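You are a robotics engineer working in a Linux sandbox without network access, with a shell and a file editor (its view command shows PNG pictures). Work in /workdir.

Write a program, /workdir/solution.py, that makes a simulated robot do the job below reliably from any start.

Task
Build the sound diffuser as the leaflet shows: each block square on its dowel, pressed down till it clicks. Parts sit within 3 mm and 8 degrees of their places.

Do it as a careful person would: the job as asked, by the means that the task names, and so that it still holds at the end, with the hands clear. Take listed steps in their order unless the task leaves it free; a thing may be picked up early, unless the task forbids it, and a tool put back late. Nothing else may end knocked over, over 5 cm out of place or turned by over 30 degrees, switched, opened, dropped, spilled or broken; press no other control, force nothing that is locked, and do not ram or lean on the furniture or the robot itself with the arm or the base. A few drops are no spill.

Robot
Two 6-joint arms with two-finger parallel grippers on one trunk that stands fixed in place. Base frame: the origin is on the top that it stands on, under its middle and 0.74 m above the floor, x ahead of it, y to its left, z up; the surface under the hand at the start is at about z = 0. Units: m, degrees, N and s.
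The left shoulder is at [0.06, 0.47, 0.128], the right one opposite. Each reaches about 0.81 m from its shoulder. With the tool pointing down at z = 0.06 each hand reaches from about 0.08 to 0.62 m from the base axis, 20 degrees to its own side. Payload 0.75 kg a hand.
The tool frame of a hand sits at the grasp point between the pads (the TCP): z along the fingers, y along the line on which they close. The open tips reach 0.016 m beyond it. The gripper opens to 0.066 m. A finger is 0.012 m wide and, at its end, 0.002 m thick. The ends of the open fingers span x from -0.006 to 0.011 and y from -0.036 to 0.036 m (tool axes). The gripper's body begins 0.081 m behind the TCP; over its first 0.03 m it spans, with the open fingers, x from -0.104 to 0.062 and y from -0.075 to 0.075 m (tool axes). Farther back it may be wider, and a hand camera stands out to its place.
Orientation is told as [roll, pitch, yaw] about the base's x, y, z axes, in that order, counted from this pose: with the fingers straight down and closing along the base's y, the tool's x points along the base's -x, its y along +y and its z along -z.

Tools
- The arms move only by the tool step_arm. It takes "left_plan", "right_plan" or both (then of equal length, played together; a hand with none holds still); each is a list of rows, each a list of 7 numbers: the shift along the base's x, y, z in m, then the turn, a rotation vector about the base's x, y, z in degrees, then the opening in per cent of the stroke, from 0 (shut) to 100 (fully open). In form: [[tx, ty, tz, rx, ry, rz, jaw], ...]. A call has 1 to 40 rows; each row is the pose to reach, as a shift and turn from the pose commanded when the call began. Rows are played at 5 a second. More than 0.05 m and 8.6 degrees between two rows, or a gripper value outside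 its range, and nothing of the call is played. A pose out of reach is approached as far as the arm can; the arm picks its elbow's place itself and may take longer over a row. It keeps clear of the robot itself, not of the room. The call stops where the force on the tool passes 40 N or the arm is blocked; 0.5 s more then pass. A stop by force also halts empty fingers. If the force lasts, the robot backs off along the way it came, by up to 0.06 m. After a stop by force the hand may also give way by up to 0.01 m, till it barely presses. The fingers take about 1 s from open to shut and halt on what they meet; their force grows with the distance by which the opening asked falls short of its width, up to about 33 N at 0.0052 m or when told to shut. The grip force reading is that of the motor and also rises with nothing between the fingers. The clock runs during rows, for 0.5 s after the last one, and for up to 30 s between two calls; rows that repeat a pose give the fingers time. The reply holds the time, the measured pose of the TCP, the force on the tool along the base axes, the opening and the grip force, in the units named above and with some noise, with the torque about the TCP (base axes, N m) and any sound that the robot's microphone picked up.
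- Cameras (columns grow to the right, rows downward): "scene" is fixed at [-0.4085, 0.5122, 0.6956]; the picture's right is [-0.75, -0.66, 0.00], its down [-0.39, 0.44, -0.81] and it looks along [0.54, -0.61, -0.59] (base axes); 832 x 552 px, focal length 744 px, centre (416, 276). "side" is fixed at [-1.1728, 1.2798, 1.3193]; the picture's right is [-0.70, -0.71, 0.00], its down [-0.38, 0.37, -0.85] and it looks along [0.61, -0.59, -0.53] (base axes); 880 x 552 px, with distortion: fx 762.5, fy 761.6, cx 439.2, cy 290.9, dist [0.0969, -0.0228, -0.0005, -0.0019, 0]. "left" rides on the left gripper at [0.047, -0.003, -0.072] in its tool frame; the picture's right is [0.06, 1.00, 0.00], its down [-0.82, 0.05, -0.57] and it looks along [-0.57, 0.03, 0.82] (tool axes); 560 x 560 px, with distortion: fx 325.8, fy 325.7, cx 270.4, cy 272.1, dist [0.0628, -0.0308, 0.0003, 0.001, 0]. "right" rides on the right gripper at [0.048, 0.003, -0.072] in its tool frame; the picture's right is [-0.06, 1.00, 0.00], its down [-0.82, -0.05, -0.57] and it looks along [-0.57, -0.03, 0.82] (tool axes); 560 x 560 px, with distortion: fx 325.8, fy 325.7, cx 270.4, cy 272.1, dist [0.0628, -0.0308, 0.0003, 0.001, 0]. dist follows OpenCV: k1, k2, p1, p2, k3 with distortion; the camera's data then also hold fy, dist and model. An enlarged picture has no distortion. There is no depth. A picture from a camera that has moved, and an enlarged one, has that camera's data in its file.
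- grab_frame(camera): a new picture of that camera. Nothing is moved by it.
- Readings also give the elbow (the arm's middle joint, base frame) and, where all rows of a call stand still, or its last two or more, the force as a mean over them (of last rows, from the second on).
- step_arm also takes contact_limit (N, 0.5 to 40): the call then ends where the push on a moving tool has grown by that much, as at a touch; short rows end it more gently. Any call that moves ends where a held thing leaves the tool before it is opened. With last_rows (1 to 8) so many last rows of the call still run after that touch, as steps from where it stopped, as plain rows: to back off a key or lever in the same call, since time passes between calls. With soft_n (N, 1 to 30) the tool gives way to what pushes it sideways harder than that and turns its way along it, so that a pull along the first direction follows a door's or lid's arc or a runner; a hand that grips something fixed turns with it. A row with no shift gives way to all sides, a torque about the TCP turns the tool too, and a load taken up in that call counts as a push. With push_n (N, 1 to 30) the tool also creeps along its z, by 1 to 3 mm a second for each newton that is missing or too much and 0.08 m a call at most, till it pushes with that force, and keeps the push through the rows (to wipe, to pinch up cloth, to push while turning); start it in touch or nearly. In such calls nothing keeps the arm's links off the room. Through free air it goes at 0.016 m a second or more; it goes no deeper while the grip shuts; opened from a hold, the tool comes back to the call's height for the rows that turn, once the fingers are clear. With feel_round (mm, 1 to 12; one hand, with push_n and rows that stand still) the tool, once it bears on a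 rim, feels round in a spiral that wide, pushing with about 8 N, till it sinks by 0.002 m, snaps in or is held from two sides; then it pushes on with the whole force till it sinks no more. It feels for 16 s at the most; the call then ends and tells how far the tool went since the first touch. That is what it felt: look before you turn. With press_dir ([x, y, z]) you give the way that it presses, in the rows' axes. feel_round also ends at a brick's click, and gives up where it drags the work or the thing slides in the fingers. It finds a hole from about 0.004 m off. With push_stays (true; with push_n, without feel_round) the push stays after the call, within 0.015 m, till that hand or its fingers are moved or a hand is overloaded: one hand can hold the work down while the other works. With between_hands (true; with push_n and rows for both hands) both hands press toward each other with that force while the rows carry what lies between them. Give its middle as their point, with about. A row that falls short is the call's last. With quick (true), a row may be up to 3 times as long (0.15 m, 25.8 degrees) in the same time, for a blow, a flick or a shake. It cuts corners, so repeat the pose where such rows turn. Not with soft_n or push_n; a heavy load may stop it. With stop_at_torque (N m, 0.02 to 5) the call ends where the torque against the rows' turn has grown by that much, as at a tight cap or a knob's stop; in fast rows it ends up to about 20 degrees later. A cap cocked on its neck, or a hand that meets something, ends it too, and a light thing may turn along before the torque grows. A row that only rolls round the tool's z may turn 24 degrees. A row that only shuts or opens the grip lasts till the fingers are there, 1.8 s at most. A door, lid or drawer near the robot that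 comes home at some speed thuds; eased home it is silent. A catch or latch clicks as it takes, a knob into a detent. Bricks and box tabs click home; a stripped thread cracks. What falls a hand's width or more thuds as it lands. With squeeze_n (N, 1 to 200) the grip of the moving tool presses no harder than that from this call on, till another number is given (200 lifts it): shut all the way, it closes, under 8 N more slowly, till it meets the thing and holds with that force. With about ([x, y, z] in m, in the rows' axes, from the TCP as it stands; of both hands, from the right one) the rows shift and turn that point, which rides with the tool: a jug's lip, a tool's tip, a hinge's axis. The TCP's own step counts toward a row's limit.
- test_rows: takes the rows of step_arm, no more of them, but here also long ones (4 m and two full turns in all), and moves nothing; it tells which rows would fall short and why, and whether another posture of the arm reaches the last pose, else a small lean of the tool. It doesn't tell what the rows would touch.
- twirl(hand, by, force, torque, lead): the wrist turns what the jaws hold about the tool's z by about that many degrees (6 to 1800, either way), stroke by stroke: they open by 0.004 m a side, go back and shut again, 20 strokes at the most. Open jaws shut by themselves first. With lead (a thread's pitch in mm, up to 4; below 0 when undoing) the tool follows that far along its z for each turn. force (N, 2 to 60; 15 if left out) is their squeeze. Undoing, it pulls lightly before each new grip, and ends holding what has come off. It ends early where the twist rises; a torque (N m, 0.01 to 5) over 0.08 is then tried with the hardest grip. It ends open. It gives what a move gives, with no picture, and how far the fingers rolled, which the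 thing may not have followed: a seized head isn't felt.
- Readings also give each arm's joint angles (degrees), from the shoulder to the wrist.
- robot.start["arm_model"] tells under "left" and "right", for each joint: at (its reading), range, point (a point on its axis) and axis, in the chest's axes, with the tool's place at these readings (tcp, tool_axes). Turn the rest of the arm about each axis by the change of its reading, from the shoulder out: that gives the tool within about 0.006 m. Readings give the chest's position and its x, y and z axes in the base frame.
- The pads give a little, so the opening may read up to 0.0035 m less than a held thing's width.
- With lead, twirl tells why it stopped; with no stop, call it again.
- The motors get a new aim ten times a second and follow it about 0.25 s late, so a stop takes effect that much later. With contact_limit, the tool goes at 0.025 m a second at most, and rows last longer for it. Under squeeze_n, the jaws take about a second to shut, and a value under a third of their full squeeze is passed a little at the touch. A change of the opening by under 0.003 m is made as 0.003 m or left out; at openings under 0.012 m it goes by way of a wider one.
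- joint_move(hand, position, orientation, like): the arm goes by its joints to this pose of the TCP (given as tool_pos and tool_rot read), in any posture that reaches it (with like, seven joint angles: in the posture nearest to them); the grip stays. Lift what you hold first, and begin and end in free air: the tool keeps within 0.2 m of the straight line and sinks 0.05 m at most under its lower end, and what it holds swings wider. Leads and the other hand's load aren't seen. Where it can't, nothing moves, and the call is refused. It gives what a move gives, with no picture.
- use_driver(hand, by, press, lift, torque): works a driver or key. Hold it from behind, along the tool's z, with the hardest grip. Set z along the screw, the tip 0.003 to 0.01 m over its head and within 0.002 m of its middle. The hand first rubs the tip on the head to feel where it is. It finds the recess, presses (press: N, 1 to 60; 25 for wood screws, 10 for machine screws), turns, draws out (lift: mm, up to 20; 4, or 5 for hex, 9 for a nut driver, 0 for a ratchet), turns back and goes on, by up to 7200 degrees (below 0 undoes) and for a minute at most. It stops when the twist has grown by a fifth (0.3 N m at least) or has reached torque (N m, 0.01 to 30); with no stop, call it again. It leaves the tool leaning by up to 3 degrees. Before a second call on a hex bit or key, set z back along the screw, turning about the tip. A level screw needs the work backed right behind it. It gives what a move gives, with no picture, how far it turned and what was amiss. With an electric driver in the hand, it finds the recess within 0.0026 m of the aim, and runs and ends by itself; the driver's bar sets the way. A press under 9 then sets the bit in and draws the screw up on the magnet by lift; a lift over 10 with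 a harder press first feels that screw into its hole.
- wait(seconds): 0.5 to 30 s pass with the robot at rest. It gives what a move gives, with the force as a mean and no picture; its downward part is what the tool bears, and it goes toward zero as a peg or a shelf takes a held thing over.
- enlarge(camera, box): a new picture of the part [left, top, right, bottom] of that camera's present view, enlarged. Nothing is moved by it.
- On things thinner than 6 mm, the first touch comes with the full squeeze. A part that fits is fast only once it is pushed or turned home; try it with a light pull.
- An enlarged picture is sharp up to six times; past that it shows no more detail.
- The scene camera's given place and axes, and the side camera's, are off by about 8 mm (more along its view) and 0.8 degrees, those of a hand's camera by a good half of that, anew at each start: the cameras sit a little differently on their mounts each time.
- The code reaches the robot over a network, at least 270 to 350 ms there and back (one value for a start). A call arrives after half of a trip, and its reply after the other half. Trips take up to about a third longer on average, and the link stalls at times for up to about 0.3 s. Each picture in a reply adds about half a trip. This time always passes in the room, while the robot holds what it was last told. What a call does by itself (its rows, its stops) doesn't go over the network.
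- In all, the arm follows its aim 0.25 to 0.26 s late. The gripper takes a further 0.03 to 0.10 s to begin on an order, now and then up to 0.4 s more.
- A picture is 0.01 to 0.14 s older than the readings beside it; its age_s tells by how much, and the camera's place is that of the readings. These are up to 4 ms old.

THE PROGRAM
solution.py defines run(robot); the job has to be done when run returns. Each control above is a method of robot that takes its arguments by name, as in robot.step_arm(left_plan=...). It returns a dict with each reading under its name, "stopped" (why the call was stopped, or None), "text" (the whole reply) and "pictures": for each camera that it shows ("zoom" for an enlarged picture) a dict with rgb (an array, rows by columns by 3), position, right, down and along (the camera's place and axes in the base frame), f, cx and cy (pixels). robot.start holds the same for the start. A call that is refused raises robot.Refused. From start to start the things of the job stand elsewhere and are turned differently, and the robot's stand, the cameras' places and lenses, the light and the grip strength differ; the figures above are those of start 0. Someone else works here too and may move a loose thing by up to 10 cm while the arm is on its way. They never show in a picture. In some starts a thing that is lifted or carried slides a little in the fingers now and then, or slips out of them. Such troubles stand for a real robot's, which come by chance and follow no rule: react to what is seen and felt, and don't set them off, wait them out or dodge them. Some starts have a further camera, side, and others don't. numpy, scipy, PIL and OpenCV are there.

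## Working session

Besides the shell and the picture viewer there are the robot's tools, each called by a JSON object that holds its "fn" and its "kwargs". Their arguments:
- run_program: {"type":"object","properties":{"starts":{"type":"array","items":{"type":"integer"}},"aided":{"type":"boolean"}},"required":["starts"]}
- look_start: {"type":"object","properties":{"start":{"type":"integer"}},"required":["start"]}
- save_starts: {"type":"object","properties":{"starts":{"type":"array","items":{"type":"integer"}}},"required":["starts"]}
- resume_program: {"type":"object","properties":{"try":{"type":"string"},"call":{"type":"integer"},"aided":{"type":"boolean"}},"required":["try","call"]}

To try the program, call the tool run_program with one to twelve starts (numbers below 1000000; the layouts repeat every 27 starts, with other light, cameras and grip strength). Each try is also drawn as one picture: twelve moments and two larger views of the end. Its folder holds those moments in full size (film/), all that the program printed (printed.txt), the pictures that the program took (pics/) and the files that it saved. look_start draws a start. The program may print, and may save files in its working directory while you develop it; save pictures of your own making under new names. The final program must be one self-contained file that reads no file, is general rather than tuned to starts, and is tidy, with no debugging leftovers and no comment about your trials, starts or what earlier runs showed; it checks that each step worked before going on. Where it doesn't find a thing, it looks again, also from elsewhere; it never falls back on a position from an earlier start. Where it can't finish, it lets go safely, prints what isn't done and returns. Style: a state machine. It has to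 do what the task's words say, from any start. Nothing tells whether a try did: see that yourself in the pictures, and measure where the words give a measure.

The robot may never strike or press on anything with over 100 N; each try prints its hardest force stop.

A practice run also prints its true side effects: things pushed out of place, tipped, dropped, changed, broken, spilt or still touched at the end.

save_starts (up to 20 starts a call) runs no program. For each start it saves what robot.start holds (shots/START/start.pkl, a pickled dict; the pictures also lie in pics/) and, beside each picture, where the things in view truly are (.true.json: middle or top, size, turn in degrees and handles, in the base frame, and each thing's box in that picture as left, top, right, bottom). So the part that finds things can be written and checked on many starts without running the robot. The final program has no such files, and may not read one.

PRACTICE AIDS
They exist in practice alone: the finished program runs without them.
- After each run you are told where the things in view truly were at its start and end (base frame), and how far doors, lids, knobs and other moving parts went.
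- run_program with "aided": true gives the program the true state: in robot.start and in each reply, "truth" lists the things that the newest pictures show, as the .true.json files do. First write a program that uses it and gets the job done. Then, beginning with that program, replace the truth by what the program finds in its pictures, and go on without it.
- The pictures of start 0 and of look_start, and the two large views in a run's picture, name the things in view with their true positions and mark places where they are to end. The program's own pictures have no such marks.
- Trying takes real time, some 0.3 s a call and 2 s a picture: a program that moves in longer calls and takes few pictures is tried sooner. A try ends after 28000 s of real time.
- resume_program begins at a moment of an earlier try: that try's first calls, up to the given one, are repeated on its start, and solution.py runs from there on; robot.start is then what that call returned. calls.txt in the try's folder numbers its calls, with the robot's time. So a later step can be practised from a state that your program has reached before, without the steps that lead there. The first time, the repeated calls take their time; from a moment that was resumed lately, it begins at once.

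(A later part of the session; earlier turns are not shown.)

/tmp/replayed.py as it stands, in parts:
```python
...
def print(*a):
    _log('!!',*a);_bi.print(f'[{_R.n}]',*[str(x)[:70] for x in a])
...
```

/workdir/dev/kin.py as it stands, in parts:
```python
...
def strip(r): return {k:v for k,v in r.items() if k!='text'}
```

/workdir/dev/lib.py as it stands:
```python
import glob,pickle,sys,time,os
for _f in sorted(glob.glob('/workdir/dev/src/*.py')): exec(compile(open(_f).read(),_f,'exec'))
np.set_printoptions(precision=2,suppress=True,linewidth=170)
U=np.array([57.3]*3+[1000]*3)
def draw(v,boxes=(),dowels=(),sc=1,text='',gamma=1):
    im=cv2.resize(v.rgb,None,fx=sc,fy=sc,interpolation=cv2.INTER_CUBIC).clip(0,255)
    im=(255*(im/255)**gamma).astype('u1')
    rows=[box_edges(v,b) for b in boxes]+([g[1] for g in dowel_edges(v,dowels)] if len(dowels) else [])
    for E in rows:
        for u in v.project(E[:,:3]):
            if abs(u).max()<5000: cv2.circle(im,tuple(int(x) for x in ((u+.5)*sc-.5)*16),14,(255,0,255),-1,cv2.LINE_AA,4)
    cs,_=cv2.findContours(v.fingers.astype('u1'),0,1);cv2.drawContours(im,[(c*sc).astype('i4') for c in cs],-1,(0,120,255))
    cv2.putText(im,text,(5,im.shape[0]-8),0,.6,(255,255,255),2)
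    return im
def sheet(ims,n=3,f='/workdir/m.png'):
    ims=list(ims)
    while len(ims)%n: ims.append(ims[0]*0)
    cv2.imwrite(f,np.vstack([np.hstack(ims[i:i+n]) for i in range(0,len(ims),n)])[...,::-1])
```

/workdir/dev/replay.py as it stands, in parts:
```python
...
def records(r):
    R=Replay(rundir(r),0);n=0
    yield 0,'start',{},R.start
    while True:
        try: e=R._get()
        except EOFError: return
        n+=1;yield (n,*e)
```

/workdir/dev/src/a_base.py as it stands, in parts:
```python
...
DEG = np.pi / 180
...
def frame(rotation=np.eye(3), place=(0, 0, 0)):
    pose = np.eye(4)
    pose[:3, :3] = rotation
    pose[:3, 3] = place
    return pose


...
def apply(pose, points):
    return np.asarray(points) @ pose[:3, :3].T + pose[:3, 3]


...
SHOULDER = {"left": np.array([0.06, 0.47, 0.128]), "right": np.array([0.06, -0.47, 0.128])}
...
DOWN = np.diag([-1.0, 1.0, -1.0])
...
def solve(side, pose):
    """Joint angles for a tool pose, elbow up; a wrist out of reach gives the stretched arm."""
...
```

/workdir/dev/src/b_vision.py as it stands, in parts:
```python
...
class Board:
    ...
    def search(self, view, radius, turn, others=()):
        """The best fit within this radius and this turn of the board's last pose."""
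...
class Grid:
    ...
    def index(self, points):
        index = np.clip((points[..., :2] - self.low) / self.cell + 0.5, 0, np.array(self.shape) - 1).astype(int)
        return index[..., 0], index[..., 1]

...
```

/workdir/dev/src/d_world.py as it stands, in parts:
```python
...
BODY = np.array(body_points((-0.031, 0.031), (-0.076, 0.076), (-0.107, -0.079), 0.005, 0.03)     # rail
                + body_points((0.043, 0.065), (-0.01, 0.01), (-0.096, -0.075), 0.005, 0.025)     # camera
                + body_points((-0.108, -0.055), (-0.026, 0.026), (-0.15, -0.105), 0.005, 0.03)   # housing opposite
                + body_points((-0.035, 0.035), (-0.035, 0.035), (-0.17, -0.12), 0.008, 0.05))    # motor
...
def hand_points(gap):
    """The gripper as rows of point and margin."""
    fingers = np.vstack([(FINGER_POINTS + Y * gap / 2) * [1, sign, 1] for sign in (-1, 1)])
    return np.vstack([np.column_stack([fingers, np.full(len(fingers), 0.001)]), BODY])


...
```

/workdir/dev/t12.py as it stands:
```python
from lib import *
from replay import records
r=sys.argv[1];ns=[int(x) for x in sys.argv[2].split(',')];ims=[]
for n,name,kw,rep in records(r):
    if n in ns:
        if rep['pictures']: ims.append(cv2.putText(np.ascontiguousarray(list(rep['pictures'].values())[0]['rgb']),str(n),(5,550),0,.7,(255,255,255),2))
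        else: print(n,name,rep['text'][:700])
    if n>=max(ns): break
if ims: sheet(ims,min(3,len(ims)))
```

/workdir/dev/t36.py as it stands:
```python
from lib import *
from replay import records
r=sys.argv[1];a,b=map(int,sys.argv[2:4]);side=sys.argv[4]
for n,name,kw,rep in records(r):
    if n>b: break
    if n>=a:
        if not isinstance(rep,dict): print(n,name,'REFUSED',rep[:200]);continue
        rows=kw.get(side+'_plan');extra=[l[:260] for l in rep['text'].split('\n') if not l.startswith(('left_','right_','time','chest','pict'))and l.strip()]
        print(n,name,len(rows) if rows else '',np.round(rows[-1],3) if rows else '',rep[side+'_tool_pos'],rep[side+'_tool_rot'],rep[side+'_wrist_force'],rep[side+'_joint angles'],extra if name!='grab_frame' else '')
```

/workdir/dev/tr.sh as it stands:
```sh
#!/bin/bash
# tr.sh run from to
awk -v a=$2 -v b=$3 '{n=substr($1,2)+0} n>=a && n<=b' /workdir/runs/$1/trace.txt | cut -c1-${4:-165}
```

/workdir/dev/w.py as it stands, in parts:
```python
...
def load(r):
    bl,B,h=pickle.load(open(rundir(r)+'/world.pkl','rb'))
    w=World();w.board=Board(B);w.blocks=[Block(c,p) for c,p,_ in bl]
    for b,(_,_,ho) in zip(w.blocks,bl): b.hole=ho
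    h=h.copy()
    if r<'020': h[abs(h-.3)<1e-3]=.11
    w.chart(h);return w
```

View /workdir/m.png

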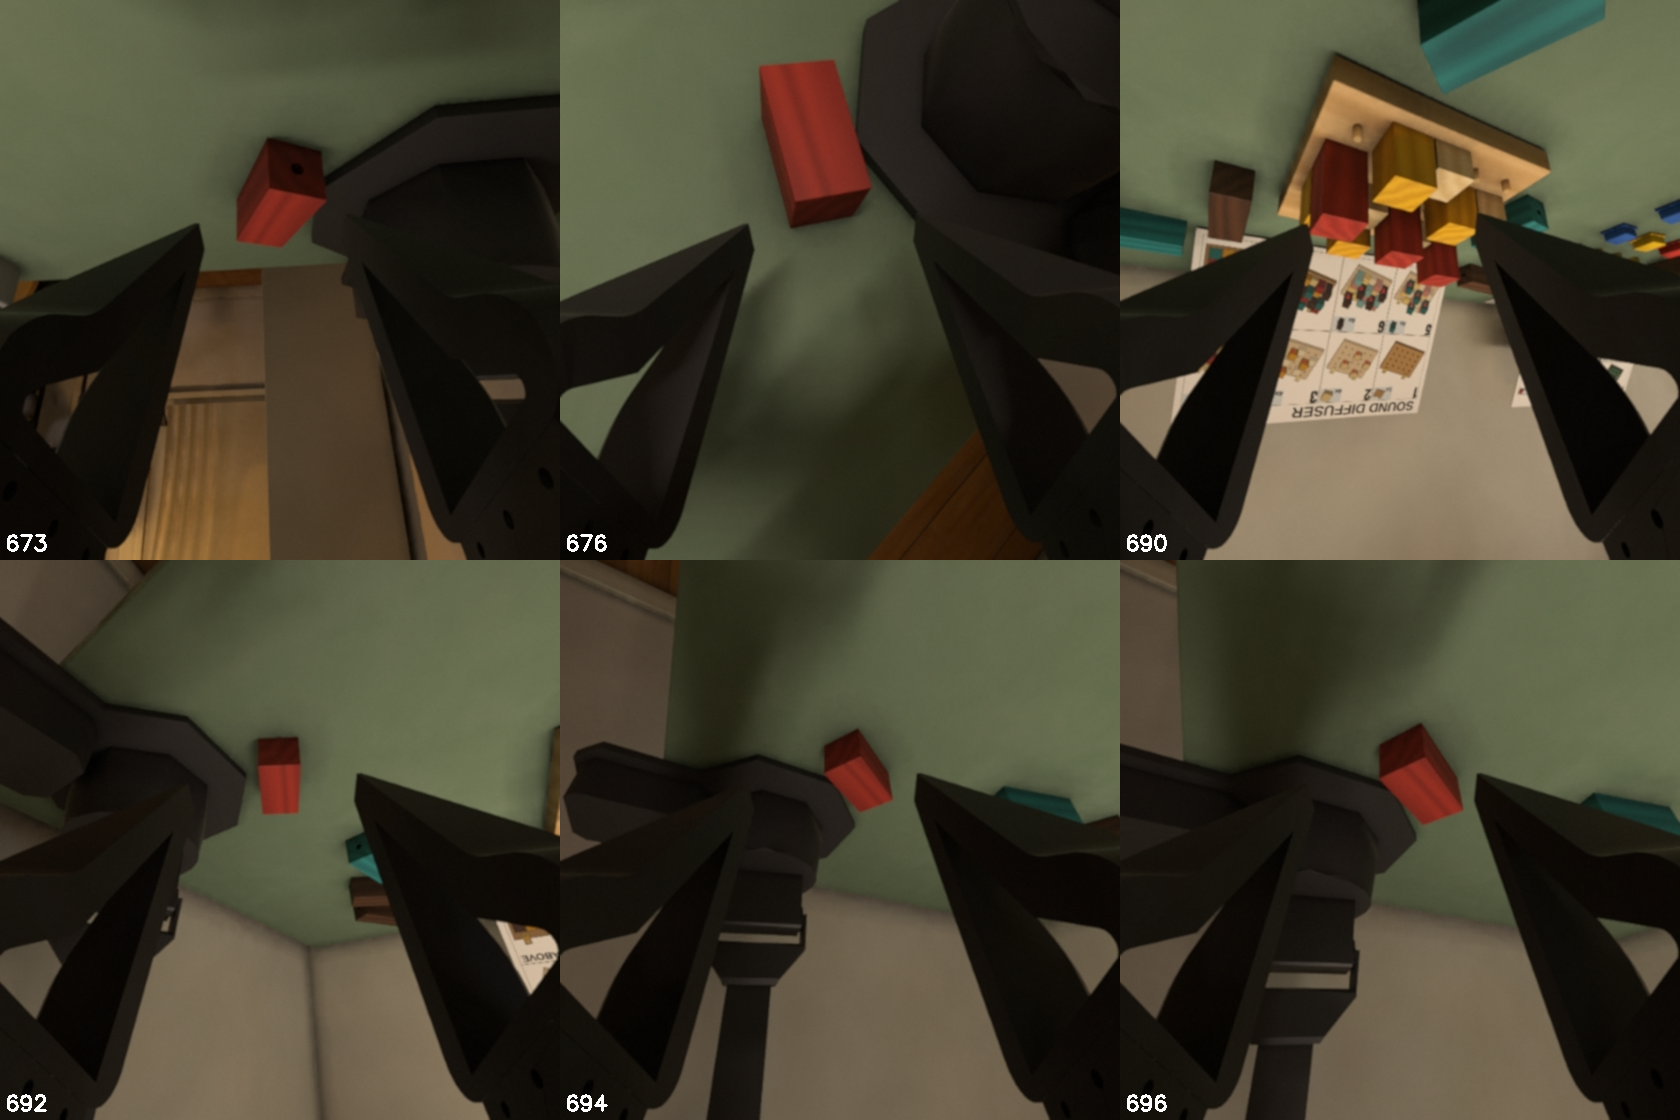

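```bash
cd /workdir/dev; sed -i "s/        rows=kw.get/        if name=='grab_frame': continue\n        rows=kw.get/" t36.py; python3 t36.py 025_start29 676 689 right; ./tr.sh 025_start29 698 760 | grep -v "settle\|foot\| hold \| board "
```

```text
677 step_arm 5 [ 0.03 -0.04 -0.02 -0.02 -1.26 -0.   81.82] [0.0735, -0.3302, 0.0631] [24.7, 40.9, 159.9] [-1.4, 2.8, -1.6] [105.1, 2.1, 0.0, 136.7, -14.3, 86.3, -38.7] ["right hand out of reach, approached as far as the arm can: row 2 (row 2: the arm would meet the robot's body; short by 0.003 m and 0.0 degrees)", "right joints allow a turn about the tool's z of: [0.0, -130.0]"]
678 step_arm 6 [ 0.   -0.   -0.04  0.07 -0.4  -0.35 81.82] [0.074, -0.3308, 0.0605] [24.3, 40.7, 159.9] [-0.1, 1.5, 0.8] [105.1, 2.0, 0.0, 137.2, -14.5, 85.5, -38.7] ["right hand out of reach, approached as far as the arm can: row 1 (row 1: the arm would meet the robot's body; short by 0.006 m and 1.0 degrees)", "right joints allow a turn about the tool's z of: [0.0, 0.0]"]
679 step_arm 3 [-0.    0.    0.    0.    0.    0.   81.82] [0.0741, -0.3309, 0.0605] [24.3, 40.7, 159.9] [-0.4, 1.8, 0.5] [105.1, 2.0, 0.0, 137.2, -14.5, 85.5, -38.7] ["right hand out of reach, approached as far as the arm can: row 1 (row 1: the arm would meet the robot's body; short by 0.004 m and 1.0 degrees)", "right joints allow a turn about the tool's z of: [0.0, 0.0]"]
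680 step_arm 3 [ 0.    0.    0.    0.    0.    0.   81.82] [0.0741, -0.3311, 0.0604] [24.3, 40.7, 159.9] [-0.1, 0.6, 0.8] [105.1, 2.0, 0.0, 137.2, -14.5, 85.5, -38.7] ["right hand out of reach, approached as far as the arm can: row 1 (row 1: the arm would meet the robot's body; short by 0.008 m and 1.0 degrees)", "right joints allow a turn about the tool's z of: [0.0, 0.0]"]
681 step_arm 3 [ 0.    0.    0.    0.    0.    0.   81.82] [0.0742, -0.3312, 0.0604] [24.3, 40.7, 160.0] [-0.4, 0.9, 0.7] [105.1, 2.0, 0.0, 137.2, -14.5, 85.5, -38.7] ["right hand out of reach, approached as far as the arm can: row 1 (row 1: the arm would meet the robot's body; short by 0.009 m and 1.0 degrees)", "right joints allow a turn about the tool's z of: [0.0, 0.0]"]
682 step_arm 2 [ 0.    0.    0.    0.    0.    0.   81.82] [0.0742, -0.3313, 0.0603] [24.4, 40.7, 160.0] [-1.0, 0.2, 0.2] [105.1, 2.0, 0.0, 137.2, -14.5, 85.4, -38.7] ["right joints allow a turn about the tool's z of: [0.0, 0.0]"]
683 step_arm 12 [-0.    0.    0.14 -0.07  1.6   1.87 81.82] [0.0749, -0.3338, 0.0652] [24.9, 41.3, 160.1] [-0.2, 1.1, -2.1] [105.1, 1.4, 0.0, 137.2, -14.5, 86.8, -38.7] ["right hand out of reach, approached as far as the arm can: row 1 (row 1: the arm would meet the robot's body; short by 0.029 m and 1.0 degrees)", "right joints allow a turn about the tool's z of: [0.0, 0.0]"]
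684 joint_move REFUSED it found no way there; nothing moved
685 step_arm 26 [   0.06    0.22    0.02   88.6   -20.52 -104.48   81.82] [0.0741, -0.3241, 0.0154] [17.0, 43.5, 151.2] [-1.5, 0.6, 2.1] [105.7, 11.1, 0.0, 137.9, -15.9, 75.6, -28.4] ["right joints allow a turn about the tool's z of: [200.0, -140.0]", 'stops so far: 1, the hardest at 56 N', 'stopped in row 4 (right hand): the force on the tool passed its limit at 56 N (the readings are from after the stop); the commanded pose is now the measured one']
686 step_arm 2 [ 0.    0.    0.    0.    0.    0.   81.82] [0.0736, -0.3244, 0.0155] [17.1, 43.4, 151.0] [-3.2, 0.4, 6.2] [105.6, 11.0, 0.0, 138.0, -15.7, 75.6, -28.5] ["right joints allow a turn about the tool's z of: [200.0, -140.0]", 'stops so far: 1, the hardest at 56 N']
687 step_arm 16 [-0.    0.    0.15 -0.23  1.37  1.36 81.82] [0.0745, -0.3224, 0.1623] [18.1, 41.8, 153.3] [-0.8, -1.2, -0.4] [105.2, -11.4, 0.0, 127.1, -16.0, 106.5, -39.7] ["right joints allow a turn about the tool's z of: [210.0, -130.0]", 'stops so far: 1, the hardest at 56 N']
688 joint_move   [0.0745, -0.3224, 0.1624] [18.1, 41.8, 153.2] [0.3, -0.2, 0.7] [105.2, -11.4, 0.0, 127.1, -16.0, 106.5, -39.7] ['stops so far: 1, the hardest at 56 N']
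689 step_arm 23 [  0.06   0.21   0.03  87.13 -17.66 -98.16  81.82] [0.1358, -0.1148, 0.1822] [-1.3, -31.9, 33.1] [0.7, -1.0, -0.3] [92.9, -8.8, 0.0, 114.6, -32.0, 62.1, 72.4] ["right joints allow a turn about the tool's z of: [100.0, -240.0]", 'stops so far: 1, the hardest at 56 N']
[698 1561] SEARCHED missing [] new [] gone []
[698 1561] MOVE red [ 113 -339   18] z[-0.86  0.52 -0.01] yaw149 h4.0 right lean45 r18 d12 3.35 4.25 None [  96. -140.   35.] cpu228
[702 1582]  seen fits2 sup0.96 n65 [-0.  -0.2  0.1 -0.5  1.1  1.6] 4.8
[714 1605] MOVE red [  96 -140   35] z[0. 0. 1.] yaw180 h2.0 left lean18 r0 d16 0.08 0.2 (3, 1) [250.3  41.6  62.8] cpu229
[719 1621]  seen fits2 sup1.00 n51 [ 0.   0.2  0.2 -1.6  1.8 -0.9] 4.0
[741 1660]    < step_arm ['heard: snap'] None
[741 1660]    push 18 [0.5, 1.1, 20.4] [-0.5 -0.1  0. ]
[744 1665] MOVE teal [139 -28  19] z[ 0.82 -0.58 -0.  ] yaw-35 h2.0 left lean78 r0 d34 0.17 3.06 None [136.  60.  45.] cpu236
[747 1677]  seen fits2 sup1.00 n61 [-0.7 -0.9  1.4 -1.8 -2.2 -1.3] 2.0
[758 1701] MOVE teal [136  60  45] z[0. 0. 1.] yaw-120 h2.0 left lean18 r0 d29 0.06 0.07 (1, 0) [331.6  81.3  73.3] cpu237
```

```bash
cd /workdir/dev; cat replay.py | head -20; head -c 600 ../runs/025_start29/calls.txt; cat > t37.py <<'EOF'
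import pickle,glob,sys,re
for f in sorted(glob.glob('/workdir/runs/02[2-5]_start*/rec.pkl')):
    fh=open(f,'rb');n=-1;last=-9
    while True:
        try: name,kw,rep=pickle.load(fh)
        except Exception: break
        n+=1
        if not isinstance(rep,dict):
            print(f[14:26],n,name,'REF',rep[:70]);continue
        for l in rep.get('text','').split('\n'):
            if 'out of reach' in l:
                s=l.split()[0];k=kw.get(s+'_plan',[])
                print(f[14:26],n,len(k),s,rep[s+'_tool_pos'],[round(x) for x in rep[s+'_tool_rot']],round(rep[s+'_wrist_force'][2]),l[l.index('can:')+4:][:150])
EOF
python3 t37.py > /tmp/short.txt; wc -l /tmp/short.txt; cut -c1-210 /tmp/short.txt | head -70
```

```text
"""replay(run, upto, own=True): runs the program on recorded replies; returns its namespace."""
import pickle,cv2,os,glob,numpy as np
class Replay:
    class Refused(Exception): pass
    def __init__(s,d,upto,hook=None):
        s.f=open(d+'/rec.pkl','rb');s.n=0;s.t=0;s.upto=upto;s.start=s._get()[2];s.dev=0
    def _get(s):
        name,kw,r=pickle.load(s.f)
        if isinstance(r,dict): r['pictures']={k:{**p,'rgb':cv2.imdecode(p['rgb'],1)} for k,p in r['pictures'].items()}
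        return name,kw,r
    def __getattr__(s,name):
        def call(**kw):
            s.n+=1
            if s.n>s.upto: raise SystemExit
            try: n,k,r=s._get()
            except EOFError: raise SystemExit
            if n!=name: print('diverged at',s.n,n,name);raise SystemExit
            if isinstance(r,str): raise s.Refused(r)
            s.t=r.get('time_s',s.t);s.last=r;return r
        return call
1 1.3 s joint_move
2 5.2 s step_arm
3 6.2 s joint_move
4 9.1 s step_arm
5 13.6 s step_arm
6 13.9 s grab_frame
7 19.1 s step_arm
8 19.5 s grab_frame
9 25.1 s step_arm
10 25.4 s grab_frame
11 28.7 s step_arm
12 29.1 s grab_frame
13 35.3 s step_arm
14 39.2 s step_arm
15 39.5 s grab_frame
16 46.1 s step_arm
17 46.5 s grab_frame
18 50.6 s step_arm
19 51.0 s grab_frame
20 54.0 s step_arm
21 54.3 s grab_frame
22 57.7 s step_arm
23 58.1 s grab_frame
24 61.5 s step_arm
25 61.9 s grab_frame
26 65.0 s step_arm
27 65.4 s grab_frame
28 70.9 s step_arm
29 76.6 s step_arm
30 77.0 s grab_frame
31 82.6 s step_14 /tmp/short.txt
023_start2/r 507 5 right [0.0731, -0.3298, 0.0647] [-24, -41, -20] -2  row 2 (row 2: the arm would meet the robot's body; short by 0.004 m and 0.0 degrees)
023_start2/r 508 6 right [0.0738, -0.3306, 0.0596] [-24, -41, -20] 1  row 2 (row 2: the arm would meet the robot's body; short by 0.012 m and 0.0 degrees)
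023_start2/r 509 3 right [0.0738, -0.3307, 0.0595] [-24, -41, -20] 2  row 1 (row 1: the arm would meet the robot's body; short by 0.004 m and 1.0 degrees)
023_start2/r 510 3 right [0.0739, -0.3308, 0.0595] [-24, -41, -20] 1  row 1 (row 1: the arm would meet the robot's body; short by 0.009 m and 1.0 degrees)
023_start2/r 511 3 right [0.074, -0.3309, 0.0594] [-24, -41, -20] 1  row 1 (row 1: the arm would meet the robot's body; short by 0.008 m and 1.0 degrees)
024_start43/ 731 7 right [0.2012, -0.4375, 0.0757] [2, 44, -35] 2  row 2 (row 2: the arm would meet the robot's body; short by 0.004 m and 8.0 degrees)
024_start43/ 732 7 right [0.1993, -0.4395, 0.0536] [8, 42, -26] 0  row 4 (row 4: the arm would meet the robot's body; short by 0.005 m and 2.0 degrees)
025_start29/ 677 5 right [0.0735, -0.3302, 0.0631] [25, 41, 160] -2  row 2 (row 2: the arm would meet the robot's body; short by 0.003 m and 0.0 degrees)
025_start29/ 678 6 right [0.074, -0.3308, 0.0605] [24, 41, 160] 1  row 1 (row 1: the arm would meet the robot's body; short by 0.006 m and 1.0 degrees)
025_start29/ 679 3 right [0.0741, -0.3309, 0.0605] [24, 41, 160] 0  row 1 (row 1: the arm would meet the robot's body; short by 0.004 m and 1.0 degrees)
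025_start29/ 680 3 right [0.0741, -0.3311, 0.0604] [24, 41, 160] 1  row 1 (row 1: the arm would meet the robot's body; short by 0.008 m and 1.0 degrees)
025_start29/ 681 3 right [0.0742, -0.3312, 0.0604] [24, 41, 160] 1  row 1 (row 1: the arm would meet the robot's body; short by 0.009 m and 1.0 degrees)
025_start29/ 683 12 right [0.0749, -0.3338, 0.0652] [25, 41, 160] -2  row 1 (row 1: the arm would meet the robot's body; short by 0.029 m and 1.0 degrees)
025_start29/ 684 joint_move REF it found no way there; nothing moved
```

```bash
cd /workdir/dev; cat > t38.py <<'EOF'
from lib import *
def pose(p,r): return frame(Rotation.from_euler('xyz',r,degrees=True).as_matrix()@DOWN,p)
from replay import records
for r,ns in (('025_start29',(675,677,678,683,685,687)),('024_start43',(729,730,731,732,733,734,735)),('023_start2',(507,508,513,514,515))):
    for n,name,kw,rep in records(r):
        if n>max(ns): break
        if n in ns and isinstance(rep,dict) and 'right_tool_pos' in rep:
            P=pose(rep['right_tool_pos'],rep['right_tool_rot']);H=hand_points(rep['right_finger_gap']);A=apply(P,H[:,:3]);rad=np.hypot(A[:,0]-.06,A[:,1]+.47)
            out=[]
            for lo,hi in ((0,.08),(.08,.11),(.11,.14),(.14,.17),(.17,.2),(.2,.3)):
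                m=(A[:,2]>=lo)&(A[:,2]<hi)
                if m.any(): k=np.where(m)[0][rad[m].argmin()];out.append(f'z{A[k,2]*1e3:.0f}:r{rad[k]*1e3:.0f}{np.round(H[k,:3]*1e3).astype(int)}')
            print(r,n,name,'SHORT' if 'out of reach' in rep['text'] else '',np.round(solve('right',P)/DEG),*out)
EOF
python3 t38.py
```

```text
025_start29 675 step_arm  [109.   5. 127. -11.  93. -38.] z77:r147[-6 30 16] z88:r140[11 30 16] z113:r149[ 18  39 -10] z141:r157[ 28  49 -36] z181:r171[ 31  76 -79] z201:r191[  31   76 -107]
025_start29 677 step_arm SHORT [105.   2. 137. -14.  86. -39.] z69:r105[11 30 16] z81:r108[14 34  3] z113:r115[ 25  46 -27] z162:r128[ 31  76 -79] z181:r147[  31   76 -107] z214:r212[  35   35 -170]
025_start29 678 step_arm SHORT [105.   2. 137. -14.  85. -39.] z66:r105[11 30 16] z85:r109[16 37 -4] z119:r116[ 28  49 -36] z159:r126[ 31  76 -79] z178:r146[  31   76 -107] z212:r210[  35   35 -170]
025_start29 683 step_arm SHORT [105.   1. 137. -14.  87. -39.] z71:r102[11 30 16] z84:r105[14 34  3] z115:r112[ 25  46 -27] z164:r125[ 31  76 -79] z183:r144[  31   76 -107] z215:r209[  35   35 -170]
025_start29 685 step_arm  [106.  11. 138. -16.  76. -28.] z18:r111[11 30 16] z85:r128[ 32  52 -52] z127:r153[  31   76 -107] z147:r197[  35   35 -145]
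025_start29 687 step_arm  [105. -11. 127. -16. 106. -40.] z140:r167[ -6 -30  16] z165:r113[11 30 16] z172:r114[13 32 10] z209:r120[ 25  46 -27]
024_start43 730 step_arm  [-11.  -4. 138.  17.  86.  11.] z72:r112[ 11 -30  16] z83:r113[ 14 -34   3] z112:r117[ 25 -45 -27] z151:r137[ 31 -76 -79] z177:r135[ 65 -10 -75] z206:r185[  35  -35 -145]
024_start43 731 step_arm SHORT [-11.  -3. 138.  18.  86.  16.] z71:r110[ 11 -30  16] z83:r111[ 14 -34   3] z112:r115[ 25 -45 -27] z153:r131[ 31 -76 -79] z175:r139[ 65 -10 -75] z204:r185[  35  -35 -145]
024_start43 732 step_arm SHORT [-12.  -0. 140.  17.  81.   8.] z46:r109[ 11 -30  16] z86:r115[ 25 -45 -27] z111:r131[ 32 -30 -52] z151:r132[ 65 -10 -75] z180:r183[  35  -35 -145] z202:r210[  35    0 -170]
024_start43 733 step_arm  [-12.  -0. 140.  17.  81.   8.] z46:r109[ 11 -30  16] z86:r115[ 25 -45 -27] z111:r131[ 32 -30 -52] z151:r132[ 65 -10 -75] z180:r183[  35  -35 -145] z202:r210[  35    0 -170]
024_start43 734 step_arm  [-12.   1. 140.  17.  81.   9.] z44:r109[ 11 -30  16] z84:r114[ 25 -45 -27] z123:r134[ 31 -76 -79] z149:r133[ 65 -10 -75] z177:r183[  35  -35 -145] z202:r228[  35   35 -170]
024_start43 735 step_arm  [-12.   1. 140.  18.  81.   9.] z44:r109[ 11 -30  16] z84:r115[ 25 -45 -27] z123:r134[ 31 -76 -79] z149:r133[ 65 -10 -75] z177:r183[  35  -35 -145] z202:r228[  35   35 -170]
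023_start2 507 step_arm SHORT [105.   2. 137. -14.  86. 141.] z67:r107[ -6 -30  16] z86:r111[-12 -37  -4] z111:r117[-20 -45 -27] z163:r128[-31 -76 -79] z183:r147[ -31  -76 -107] z216:r158[-108  -26 -105]
023_start2 508 step_arm SHORT [105.   2. 137. -14.  85. 141.] z62:r106[ -6 -30  16] z81:r110[-12 -37  -4] z115:r118[-23 -49 -36] z158:r126[-31 -76 -79] z178:r146[ -31  -76 -107] z211:r157[-108  -26 -105]
023_start2 513 step_arm  [105. -14. 122. -16. 115. 131.] z194:r113[ 11 -30  16] z205:r109[ -6 -30  16]
023_start2 514 joint_move  [105. -14. 122. -16. 115. 131.] z194:r113[ 11 -30  16] z205:r109[ -6 -30  16]
023_start2 515 step_arm  [ 94. -10. 116. -32.  63.  74.] z168:r328[ 13 -32  10] z199:r290[ 28 -49 -36] z258:r244[  31  -76 -107]
```

```bash
cd /workdir/dev; cat > t39.py <<'EOF'
from lib import *
def pose(p,r): return frame(Rotation.from_euler('xyz',r,degrees=True).as_matrix()@DOWN,p)
for f in sorted(glob.glob('/workdir/runs/02[35]_start*/rec.pkl')):
    fh=open(f,'rb');n=-1;out=[];fo=[]
    while True:
        try: name,kw,rep=pickle.load(fh)
        except Exception: break
        n+=1
        if not isinstance(rep,dict) or name!='step_arm': continue
        s='left' if 'left_plan' in kw else 'right'
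        P=pose(rep[s+'_tool_pos'],rep[s+'_tool_rot']);A=apply(P,BODY[:,:3]);rad=np.hypot(*(A[:,:2]-SHOULDER[s][:2]).T);k=rad.argmin()
        out.append((rad[k],n,A[k,2],'out of reach' in rep['text'],BODY[k,:3]))
        H=hand_points(rep[s+'_finger_gap'])[:-len(BODY)];A=apply(P,H[:,:3]);rad=np.hypot(*(A[:,:2]-SHOULDER[s][:2]).T)+(A[:,2]>.12);k=rad.argmin();fo.append((rad[k],n,A[k,2],'out of reach' in rep['text']))
    out.sort(key=lambda t:t[0]);fo.sort()
    print(f[14:26],*[f"{n}:r{r*1e3:.0f}z{z*1e3:.0f}{'!'*sh}" for r,n,z,sh,b in out if r<.15 and not sh][:6],'| F',*[f"{n}:r{r*1e3:.0f}z{z*1e3:.0f}{'!'*sh}" for r,n,z,sh in fo if r<.118 and not sh][:4])
EOF
python3 t39.py
```

```text
023_start0/r 58:r101z321 793:r113z235 443:r115z242 846:r118z235 848:r123z194 849:r124z156 | F
023_start1/r 58:r101z322 668:r119z190 671:r119z112 674:r120z146 672:r120z111 673:r120z112 | F
023_start11/ 180:r109z172 57:r109z340 181:r109z154 179:r110z184 182:r110z152 53:r118z334 | F 181:r115z40 180:r115z58 179:r116z70 182:r116z38
023_start16/ 356:r105z168 513:r120z109 498:r120z117 515:r120z143 499:r120z117 514:r120z109 | F
023_start18/ 48:r95z327 636:r122z212 705:r123z232 641:r123z166 638:r124z169 639:r125z131 | F
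023_start19/ 1043:r114z188 554:r123z327 55:r130z328 596:r131z136 1045:r136z153 1046:r136z116 | F
023_start2/r 524:r110z339 512:r126z158 513:r129z302 448:r130z171 446:r130z136 445:r131z173 | F 512:r105z62
023_start3/r 952:r113z210 947:r115z215 951:r115z177 949:r115z177 950:r115z176 948:r116z177 | F
023_start4/r 345:r119z156 348:r120z190 344:r120z194 346:r121z156 347:r121z156 102:r127z145 | F
023_start5/r 56:r123z283 200:r130z145 197:r130z147 199:r131z110 198:r131z110 195:r145z186 | F
023_start8/r 58:r99z322 112:r140z193 446:r142z195 60:r148z255 490:r150z214 | F
023_start9/r 57:r113z344 147:r114z268 207:r124z169 294:r126z217 297:r127z137 296:r127z176 | F
025_start28/ 634:r119z144 632:r120z113 633:r120z113 631:r120z149 629:r121z191 689:r125z245 | F
025_start29/ 682:r126z159 623:r130z169 622:r131z135 621:r131z107 49:r131z293 620:r131z173 | F 682:r104z66 704:r108z31 705:r110z30 703:r110z67
025_start31/ 2580:r99z332 2587:r119z280 2579:r120z334 971:r121z147 973:r122z110 972:r122z109 | F
025_start32/ 59:r116z329 55:r128z338 162:r130z147 165:r131z145 163:r131z110 164:r131z110 | F
025_start35/ 61:r122z283 1019:r123z284 108:r139z191 593:r141z215 | F
025_start38/ 249:r95z267 248:r95z276 246:r112z374 284:r116z255 56:r117z283 244:r120z310 | F 233:r112z44 234:r113z42 232:r113z62 231:r114z73
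025_start45/ 49:r98z329 760:r117z139 757:r119z142 759:r120z105 758:r120z104 819:r121z233 | F
025_start46/ 1287:r114z188 831:r127z152 445:r132z149 60:r133z241 443:r133z114 444:r133z114 | F
025_start63/ 170:r112z267 301:r124z169 424:r126z175 422:r127z217 427:r127z173 425:r128z138 | F
025_start66/ 56:r110z319 327:r131z143 328:r131z107 329:r131z107 330:r131z140 529:r137z160 | F
025_start67/ 447:r121z153 488:r126z154 637:r131z124 639:r132z123 638:r132z123 640:r132z158 | F
025_start68/ 284:r123z191 286:r129z161 288:r130z123 287:r130z123 224:r130z206 289:r131z159 | F
```

```bash
cd /workdir/dev; cat > t40.py <<'EOF'
import glob,re,collections,numpy as np
H=collections.Counter();ex=collections.defaultdict(list)
for f in sorted(glob.glob('/workdir/runs/02[35]_start*/trace.txt')):
    for l in open(f):
        if ' foot ' in l:
            z=float(l.split('[')[2].strip(' ]\n').split()[2]);H[round(z)]+=1;ex[round(z)].append(f[14:25]+':'+l.split()[0][1:])
for z in sorted(H): print(z,H[z],ex[z][:3] if H[z]<12 else '')
EOF
python3 t40.py | paste -sd' ' | fold -w 4000; ./tr.sh 025_start31 128 150; ./tr.sh 025_start66 596 706 | grep -v "settle\| hold \| board " | head -40
```

```text
-1 16  0 206  1 13  2 13  3 58  4 212  5 128  6 43  7 9 ['023_start0/:95', '023_start0/:172', '023_start11:149'] 8 5 ['023_start3/:105', '023_start8/:468', '025_start31:1040'] 9 9 ['023_start11:695', '023_start16:862', '023_start4/:323'] 10 26  11 72  12 192  13 22  17 2 ['023_start8/:791', '025_start67:292'] 18 10 ['023_start0/:814', '023_start1/:372', '023_start16:382'] 19 26  20 137  21 145  22 30  23 3 ['023_start18:839', '023_start3/:448', '025_start32:630'] 30 1 ['023_start3/:979'] 36 1 ['023_start3/:973'] 37 2 ['023_start0/:878', '023_start8/:842'] 38 14  39 23  40 103  41 107  42 21  43 5 ['023_start0/:1091',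 '023_start11:799', '023_start19:494'] 44 4 ['023_start1/:896', '023_start19:754', '023_start8/:357'] 55 1 ['025_start29:894'] 57 3 ['023_start19:815', '025_start38:1375', '025_start46:981'] 58 13  59 26  60 65  61 44  62 7 ['023_start18:762', '023_start4/:794', '023_start5/:780'] 63 1 ['023_start16:679'] 64 1 ['023_start0/:1087'] 75 1 ['025_start32:1340'] 76 2 ['023_start3/:961', '023_start8/:1042'] 77 2 ['023_start5/:961', '023_start8/:980'] 78 4 ['023_start19:1131', '023_start9/:1000', '023_start9/:1092'] 79 9 ['023_start0/:1084', '023_start11:895', '023_start11:1008'] 80 13  81 9 ['023_start0/:1015', '023_start18:1073', '023_start2/:1053'] 82 5 ['023_start1/:1110', '023_start1/:1194', '023_start18:994'] 105 1 ['025_start31:2566'] 106 1 ['025_start31:2560'] 107 2 ['025_start31:2548', '025_start31:2554'] 108 3 ['025_start31:2476', '025_start31:2482', '025_start31:2542'] 109 3 ['025_start31:2494', '025_start31:2512', '025_start31:2536'] 110 6 ['025_start31:2488', '025_start31:2500', '025_start31:2506']
[128 279]  hold fits2 sup0.94 n67 [-0.2  0.7  0.3 -0.5  0.1 -0.7]
[130 284]  hold fits43 sup0.99 n66 [ 0.5  4.3 -0.5  3.5 -0.1 10.8]
[130 284]  board fits7 sup0.61 n80 [0.3 0.1 0.1 0.6 0.5 0.9]
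[132 287]  hold fits1 sup0.97 n64 [ 0.3 -0.1 -0.1  0.  -0.   0. ]
[132 287]  board fits7 sup0.64 n77 [ 0.1  0.  -0.  -0.  -0.1 -0.1]
[135 292]    settle 3 4.04
[136 294]    foot [-2.1 -4.6 12.3]
[138 296]  hold fits1 sup0.96 n64 [-0.1  2.9 -0.   0.6 -0.  -0.5]
[138 296]  board fits7 sup0.63 n82 [-0.   0.1 -0.   0.3  0.4  0.3]
[141 301]    settle 3 4.26
[142 303]    foot [ 0.2 -2.6 12.1]
[144 304]  hold fits1 sup0.85 n57 [ 0.1  0.6  0.1  0.2  0.  -0.4]
[144 304]  board fits7 sup0.58 n61 [-0.  -0.  -0.4  0.5  0.6 -0.6]
[147 310]    settle 3 4.57
[148 312]    foot [-0.6 -3.5 13. ]
[150 313]  hold fits1 sup0.95 n63 [ 0.   1.  -0.1  0.1  0.   0.1]
[150 313]  board fits7 sup0.64 n76 [ 0.3 -0.1 -0.4  0.8  1.4  0.9]
[598 1272]  seen fits2 sup1.00 n47 [ 0.1  0.   0.2 -0.3  0.4  0.7] 4.0
[611 1295]    foot [-0.5 -0.6 40.6]
[616 1303]    foot [ 0.1 -0.1 20.7]
[619 1307]    foot [ 2.4  4.7 11.2]
[625 1316]    foot [ 1.4  0.9 11.5]
[631 1325]    foot [ 0.2  0.6 11.5]
[635 1331]    foot [ 0.2  2.7 11.8]
[641 1339]    foot [-1.3  0.6 11.6]
[645 1345]    foot [ 1.5  1.6 12.2]
[651 1354]    foot [-1.1  2.4 11.6]
[657 1363]    foot [-0.6 -0.6 12.2]
[663 1372]    foot [ 1.5  0.5 11.3]
[669 1380]    foot [-1.5  2.6 11.9]
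[675 1389]    foot [ 1.  -2.1 11.6]
[681 1397]    foot [-0.7  3.4 12.1]
[687 1406]    foot [-0.3 -1.4 12. ]
[693 1415]    foot [ 2.   0.2 11.9]
[699 1424]    foot [-0.9  1.6 12. ]
[705 1433]    foot [ 0.  -2.5 11.8]
[705 1433] !! insert: the red block doesn't go down
```

```bash
cd /workdir/dev; ./tr.sh 025_start66 560 640 | head -60;  ./tr.sh 025_start66 705 790 | grep -v "settle\| hold \| board \|search " | head -20;  python3 t12.py 025_start66 598,605,613,618,621,627
```

```text
[561 1183]  hold fits2 sup1.00 n77 [ 0.2  0.4 -0.1 -1.  -1.3 -0.2]
[562 1187] DROP 10 red (3, 1) [-13.2 -68.5  98.6]
[564 1190] !! line_up: dev drop
[569 1196]  search left 0.84/255 [358.7  65.1  27.9] -98.06
[569 1196]  board fits7 sup0.87 n263 [-0.  -0.1  0.   0.4 -0.1 -0.2]
[578 1217] SEARCHED missing [] new ['red [185 171  19] z[-0.15 -0.99 -0.  ] yaw-98 h0.5'] gone []
[578 1217] MOVE red [185 171  19] z[-0.15 -0.99 -0.  ] yaw-98 h0.5 left lean48 r0 d27 0.03 2.68 None [188. 128.  35.] cpu141
[581 1233]  seen fits2 sup1.00 n50 [  0.2  -0.7 180.    3.6   2.6   1. ] 2
[581 1233] MOVE red [188 174  20] z[0.15 0.99 0.  ] yaw82 h2.0 left lean66 r0 d27 0.39 2.8 None [188. 128.  35.] cpu146
[584 1242]  seen fits2 sup1.00 n45 [-0.9  0.2 -0.2  0.1 -0.6 -0.3] 2.0
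[586 1246]    settle 0 1.01
[589 1250]  hold fits2 sup1.00 n83 [-0.4  0.1  0.2 -0.1 -1.3 -0.6]
[591 1256]  hold fits1 sup0.99 n81 [-0.3 -0.5 -0.1 -0.1  0.1  0.3]
[595 1264] MOVE red [188 127  35] z[0. 0. 1.] yaw0 h2.0 left lean18 r0 d16 0.11 0.2 (1, 2) [371.   63.3  62.7] cpu147
[598 1272]  seen fits2 sup1.00 n47 [ 0.1  0.   0.2 -0.3  0.4  0.7] 4.0
[602 1279]    settle 2 0.8
[605 1282]  hold fits44 sup0.99 n67 [ 0.6  4.5 -1.2  7.9 -1.7 19.1]
[607 1288]  hold fits1 sup0.96 n66 [ 0.2  0.7  0.3 -0.1 -0.1 -0. ]
[607 1288]  board fits7 sup0.86 n230 [-0.1  0.1 -0.1 -0.5 -1.6  0.6]
[609 1291]  hold fits1 sup0.99 n69 [-0.  -0.  -0.   0.   0.   0.1]
[609 1291]  board fits7 sup0.82 n220 [-0.  -0.  -0.1  0.4  0.1  0.1]
[610 1293]    settle 1 0.55
[611 1295]    foot [-0.5 -0.6 40.6]
[613 1297]  hold fits1 sup1.00 n69 [ 0.   0.1  0.1  0.  -0.  -0. ]
[613 1297]  board fits7 sup0.77 n203 [-0.   0.1 -0.  -0.3 -0.2 -0.1]
[615 1301]    settle 2 0.68
[616 1303]    foot [ 0.1 -0.1 20.7]
[618 1304]  hold fits1 sup0.96 n66 [-0.1  0.  -0.1  0.   0.  -0. ]
[618 1304]  board fits7 sup0.78 n196 [-0.1 -0.1 -0.1  0.1  0.1  0.1]
[618 1304]    settle 0 0.45
[619 1307]    foot [ 2.4  4.7 11.2]
[621 1309]  hold fits1 sup0.97 n67 [-0.6  1.1  0.2  0.6  0.4 -0.4]
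[621 1309]  board fits7 sup0.77 n198 [ 0.1 -0.   0.1  0.1 -0.  -0.1]
[624 1314]    settle 3 1.68
[625 1316]    foot [ 1.4  0.9 11.5]
[627 1317]  hold fits1 sup0.94 n65 [-0.2  0.6  0.1  0.4  0.1 -0.3]
[627 1317]  board fits7 sup0.80 n210 [ 0.  -0.  -0.  -0.2 -0.1  0. ]
[630 1323]    settle 3 0.42
[631 1325]    foot [ 0.2  0.6 11.5]
[633 1326]  hold fits1 sup0.95 n61 [-0.3  1.9 -0.   1.1  0.2 -0.4]
[633 1326]  board fits7 sup0.79 n194 [0.  0.  0.  0.  0.3 0.2]
[634 1329]    settle 1 0.46
[635 1331]    foot [ 0.2  2.7 11.8]
[637 1332]  hold fits1 sup0.91 n58 [-0.1  0.3  0.1  0.1  0.1 -0.1]
[637 1332]  board fits7 sup0.78 n189 [-0.  -0.   0.   0.1  0.2 -0.2]
[640 1337]    settle 3 1.23
[705 1433]    foot [ 0.  -2.5 11.8]
[705 1433] !! insert: the red block doesn't go down
[725 1474] SEARCHED missing [] new [] gone []
[725 1474] MOVE red [188 127  35] z[0. 0. 1.] yaw180 h2.0 left lean18 r0 d16 0.11 0.2 (1, 2) [371.9  63.7  62.8] cpu162
[728 1481]  seen fits2 sup1.00 n47 [-0.1  0.1 -0.1 -0.9 -2.1  0.8] 4.4
[741 1502]    foot [-0.6 -0.6 40.6]
[746 1509]    foot [ 1.1  1.2 21. ]
[752 1518]    foot [0.8 0.6 5.5]
[753 1520]    push 18 [-0.5, 0.7, 18.2] [ 0.5 -0.9  0.5]
[754 1522]    < step_arm ['heard: snap'] None
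[754 1522]    push 24 [1.1, -1.1, 24.9] [ 0.4 -0.9 -0.5]
[757 1527] MOVE red [  65 -325   19] z[ 0.93  0.37 -0.  ] yaw21 h0.0 right lean-45 r0 d12 0.78 3.1 None [ 204. -140.   35.] cpu178
[761 1553]  seen fits2 sup0.98 n44 [  0.9   0.2 179.8   0.2   3.4  -0.9] 2
[761 1553] MOVE red [  66 -321   18] z[-0.93 -0.36  0.01] yaw-159 h2.0 right lean135 r0 d58 0.79 5.98 None [188. -92.  19.] cpu192
[764 1571]  seen fits2 sup1.00 n49 [ 0.1 -0.  -0.3  1.3 -0.3  0.6] 5.2
[776 1595] MOVE red [189 -91  19] z[-0.5   0.87  0.  ] yaw120 h2.0 right lean48 r0 d27 0.06 2.7 None [ 228. -108.   35.] cpu198
[779 1607]  seen fits2 sup1.00 n56 [-0.  -0.1 -0.1 -0.1 -0.3 -0.1] 2.9
```

View /workdir/m.png

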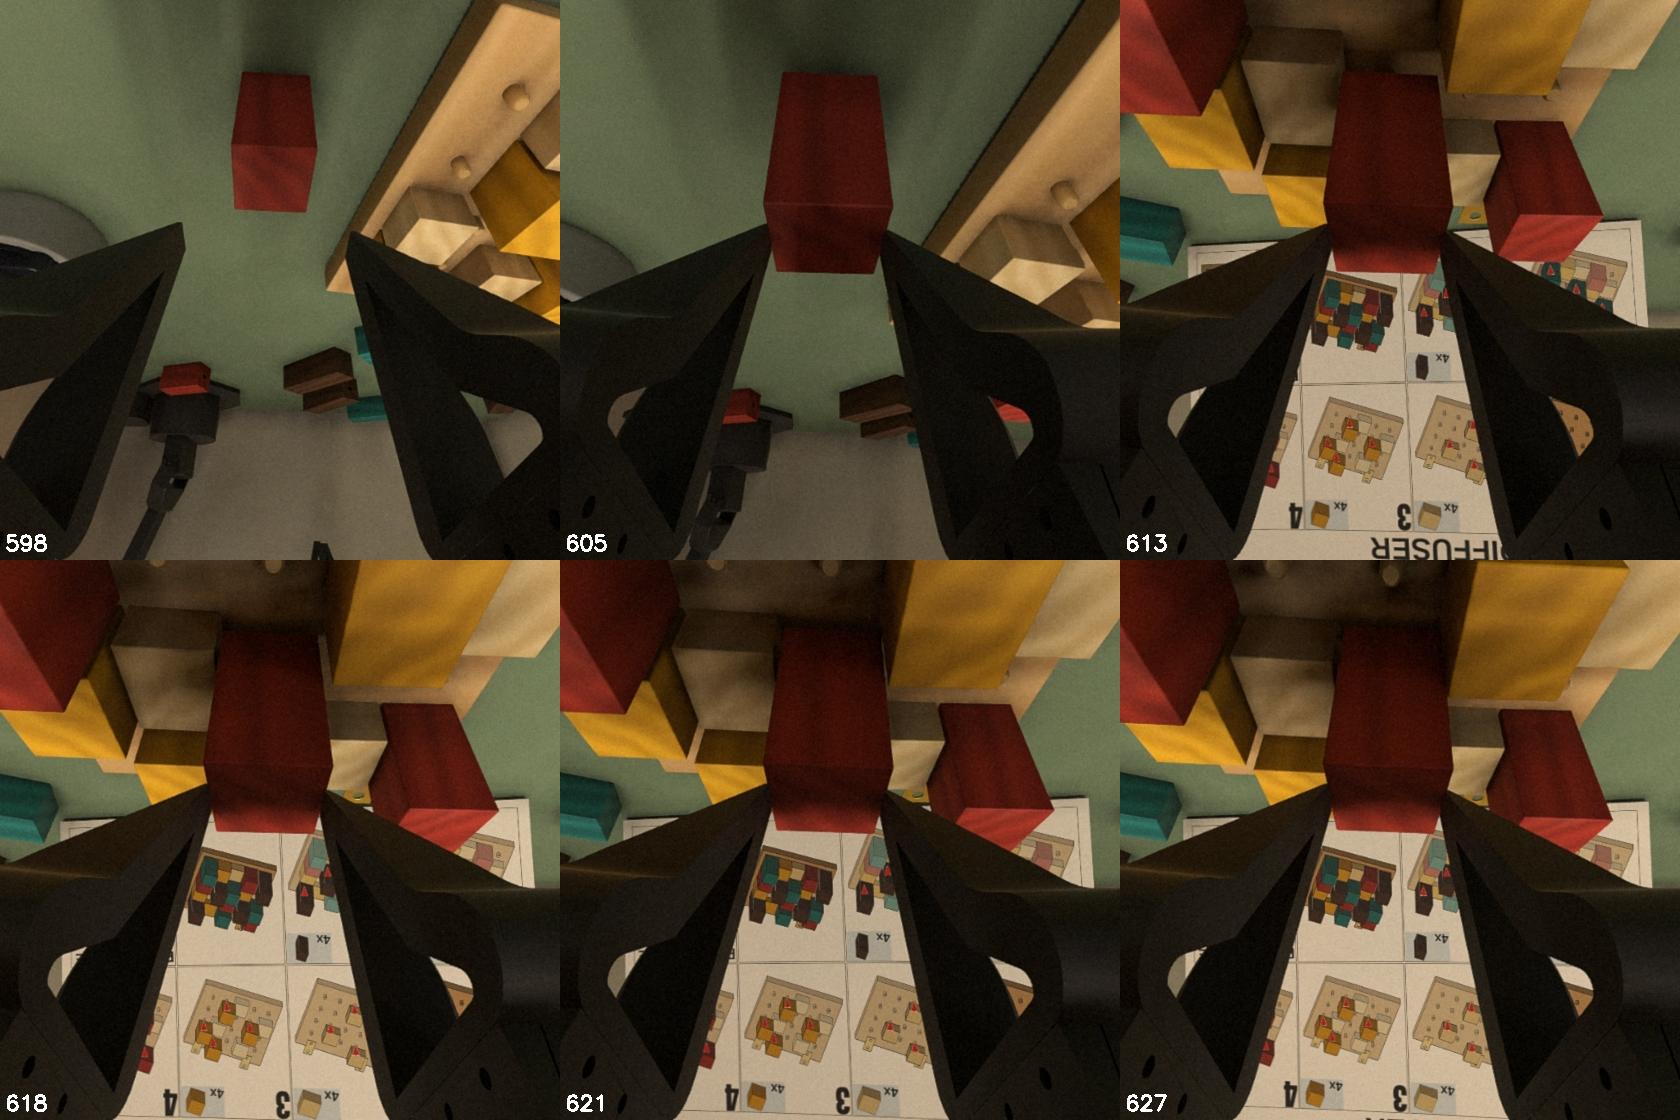

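```bash
cd /workdir/dev; cat > t41.py <<'EOF'
import glob,re,collections,numpy as np
rows=[];base=collections.Counter()
for f in sorted(glob.glob('/workdir/runs/02[2-5]_start*/trace.txt')):
    cur=None
    def close():
        if cur and cur['slot']:
            if cur['slide']>4: rows.append((cur['slide'],f[14:25],cur))
            else: base[cur['pecks']]+=1
    for l in open(f):
        if ' MOVE ' in l:
            close();m=re.search(r'lean(-?\d+) r-?\d+ d(\d+)',l);cur=dict(n=l.split()[0][1:],col=l.split()[3],g=m.group(0) if m else '',slot='None' not in l,slide=0,pecks=0,end='',turn=0)
        elif cur is None: continue
        elif ' hold ' in l:
            v=np.array([float(x) for x in l.split('[')[2].strip(' ]\n').split()])
            if np.linalg.norm(v[3:])>cur['slide']: cur['slide']=np.linalg.norm(v[3:]);cur['turn']=v[1];cur['at']=int(l.split()[0][1:])-int(cur['n'])
        elif ' foot ' in l:
            z=float(l.split('[')[2].strip(' ]\n').split()[2]);cur['pecks']+=8.5<z<15
        elif '!!' in l and not cur['end']: cur['end']=l.split('!!')[1].strip()[:50]
        elif 'snap' in l and not cur['end']: cur['end']='ok'
    close()
print(sorted(base.items()))
for s,f,c in sorted(rows,key=lambda r:r[0]): print(f"{s:.0f}mm {c['turn']:.0f}deg",f,c['n'],'+',c['at'],c['col'],c['g'],'pecks',c['pecks'],c['end'])
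EOF
python3 t41.py
```

```text
[(0, 581), (1, 83), (2, 15), (3, 9), (4, 4), (5, 1), (6, 1), (7, 1), (9, 2), (12, 1), (13, 1), (16, 6)]
4mm 1deg 023_start0/ 791 + 10 teal lean18 r0 d16 pecks 3 ok
4mm 2deg 025_start32 1088 + 10 brown lean18 r0 d29 pecks 1 ok
4mm 2deg 024_start42 451 + 10 yellow lean18 r0 d16 pecks 0 ok
4mm 4deg 025_start31 635 + 11 cream lean26 r0 d15 pecks 0 ok
5mm 2deg 023_start1/ 746 + 10 teal lean18 r0 d16 pecks 0 ok
5mm 1deg 023_start5/ 550 + 10 red lean18 r0 d16 pecks 0 ok
5mm 2deg 023_start19 480 + 10 red lean18 r0 d16 pecks 0 ok
5mm 0deg 024_start42 1002 + 12 teal lean18 r0 d16 pecks 0 ok
5mm 2deg 023_start8/ 593 + 19 teal lean18 r0 d16 pecks 0 ok
5mm 4deg 023_start8/ 133 + 11 cream lean18 r0 d16 pecks 0 ok
6mm 1deg 025_start31 1872 + 11 teal lean18 r0 d16 pecks 0 ok
7mm 1deg 023_start16 229 + 10 yellow lean18 r0 d29 pecks 0 ok
7mm 3deg 025_start66 295 + 11 yellow lean18 r0 d29 pecks 0 ok
10mm 3deg 023_start2/ 228 + 10 yellow lean18 r0 d29 pecks 0 ok
11mm 4deg 025_start31 119 + 11 cream lean18 r0 d16 pecks 16 insert: the cream block doesn't go down
13mm 5deg 025_start35 137 + 8 cream lean18 r0 d16 pecks 0 ok
15mm 11deg 024_start42 84 + 8 cream lean18 r0 d16 pecks 0 ok
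19mm 2deg 023_start2/ 564 + 8 red lean18 r0 d16 pecks 0 ok
21mm 4deg 025_start66 595 + 10 red lean18 r0 d16 pecks 16 insert: the red block doesn't go down
```

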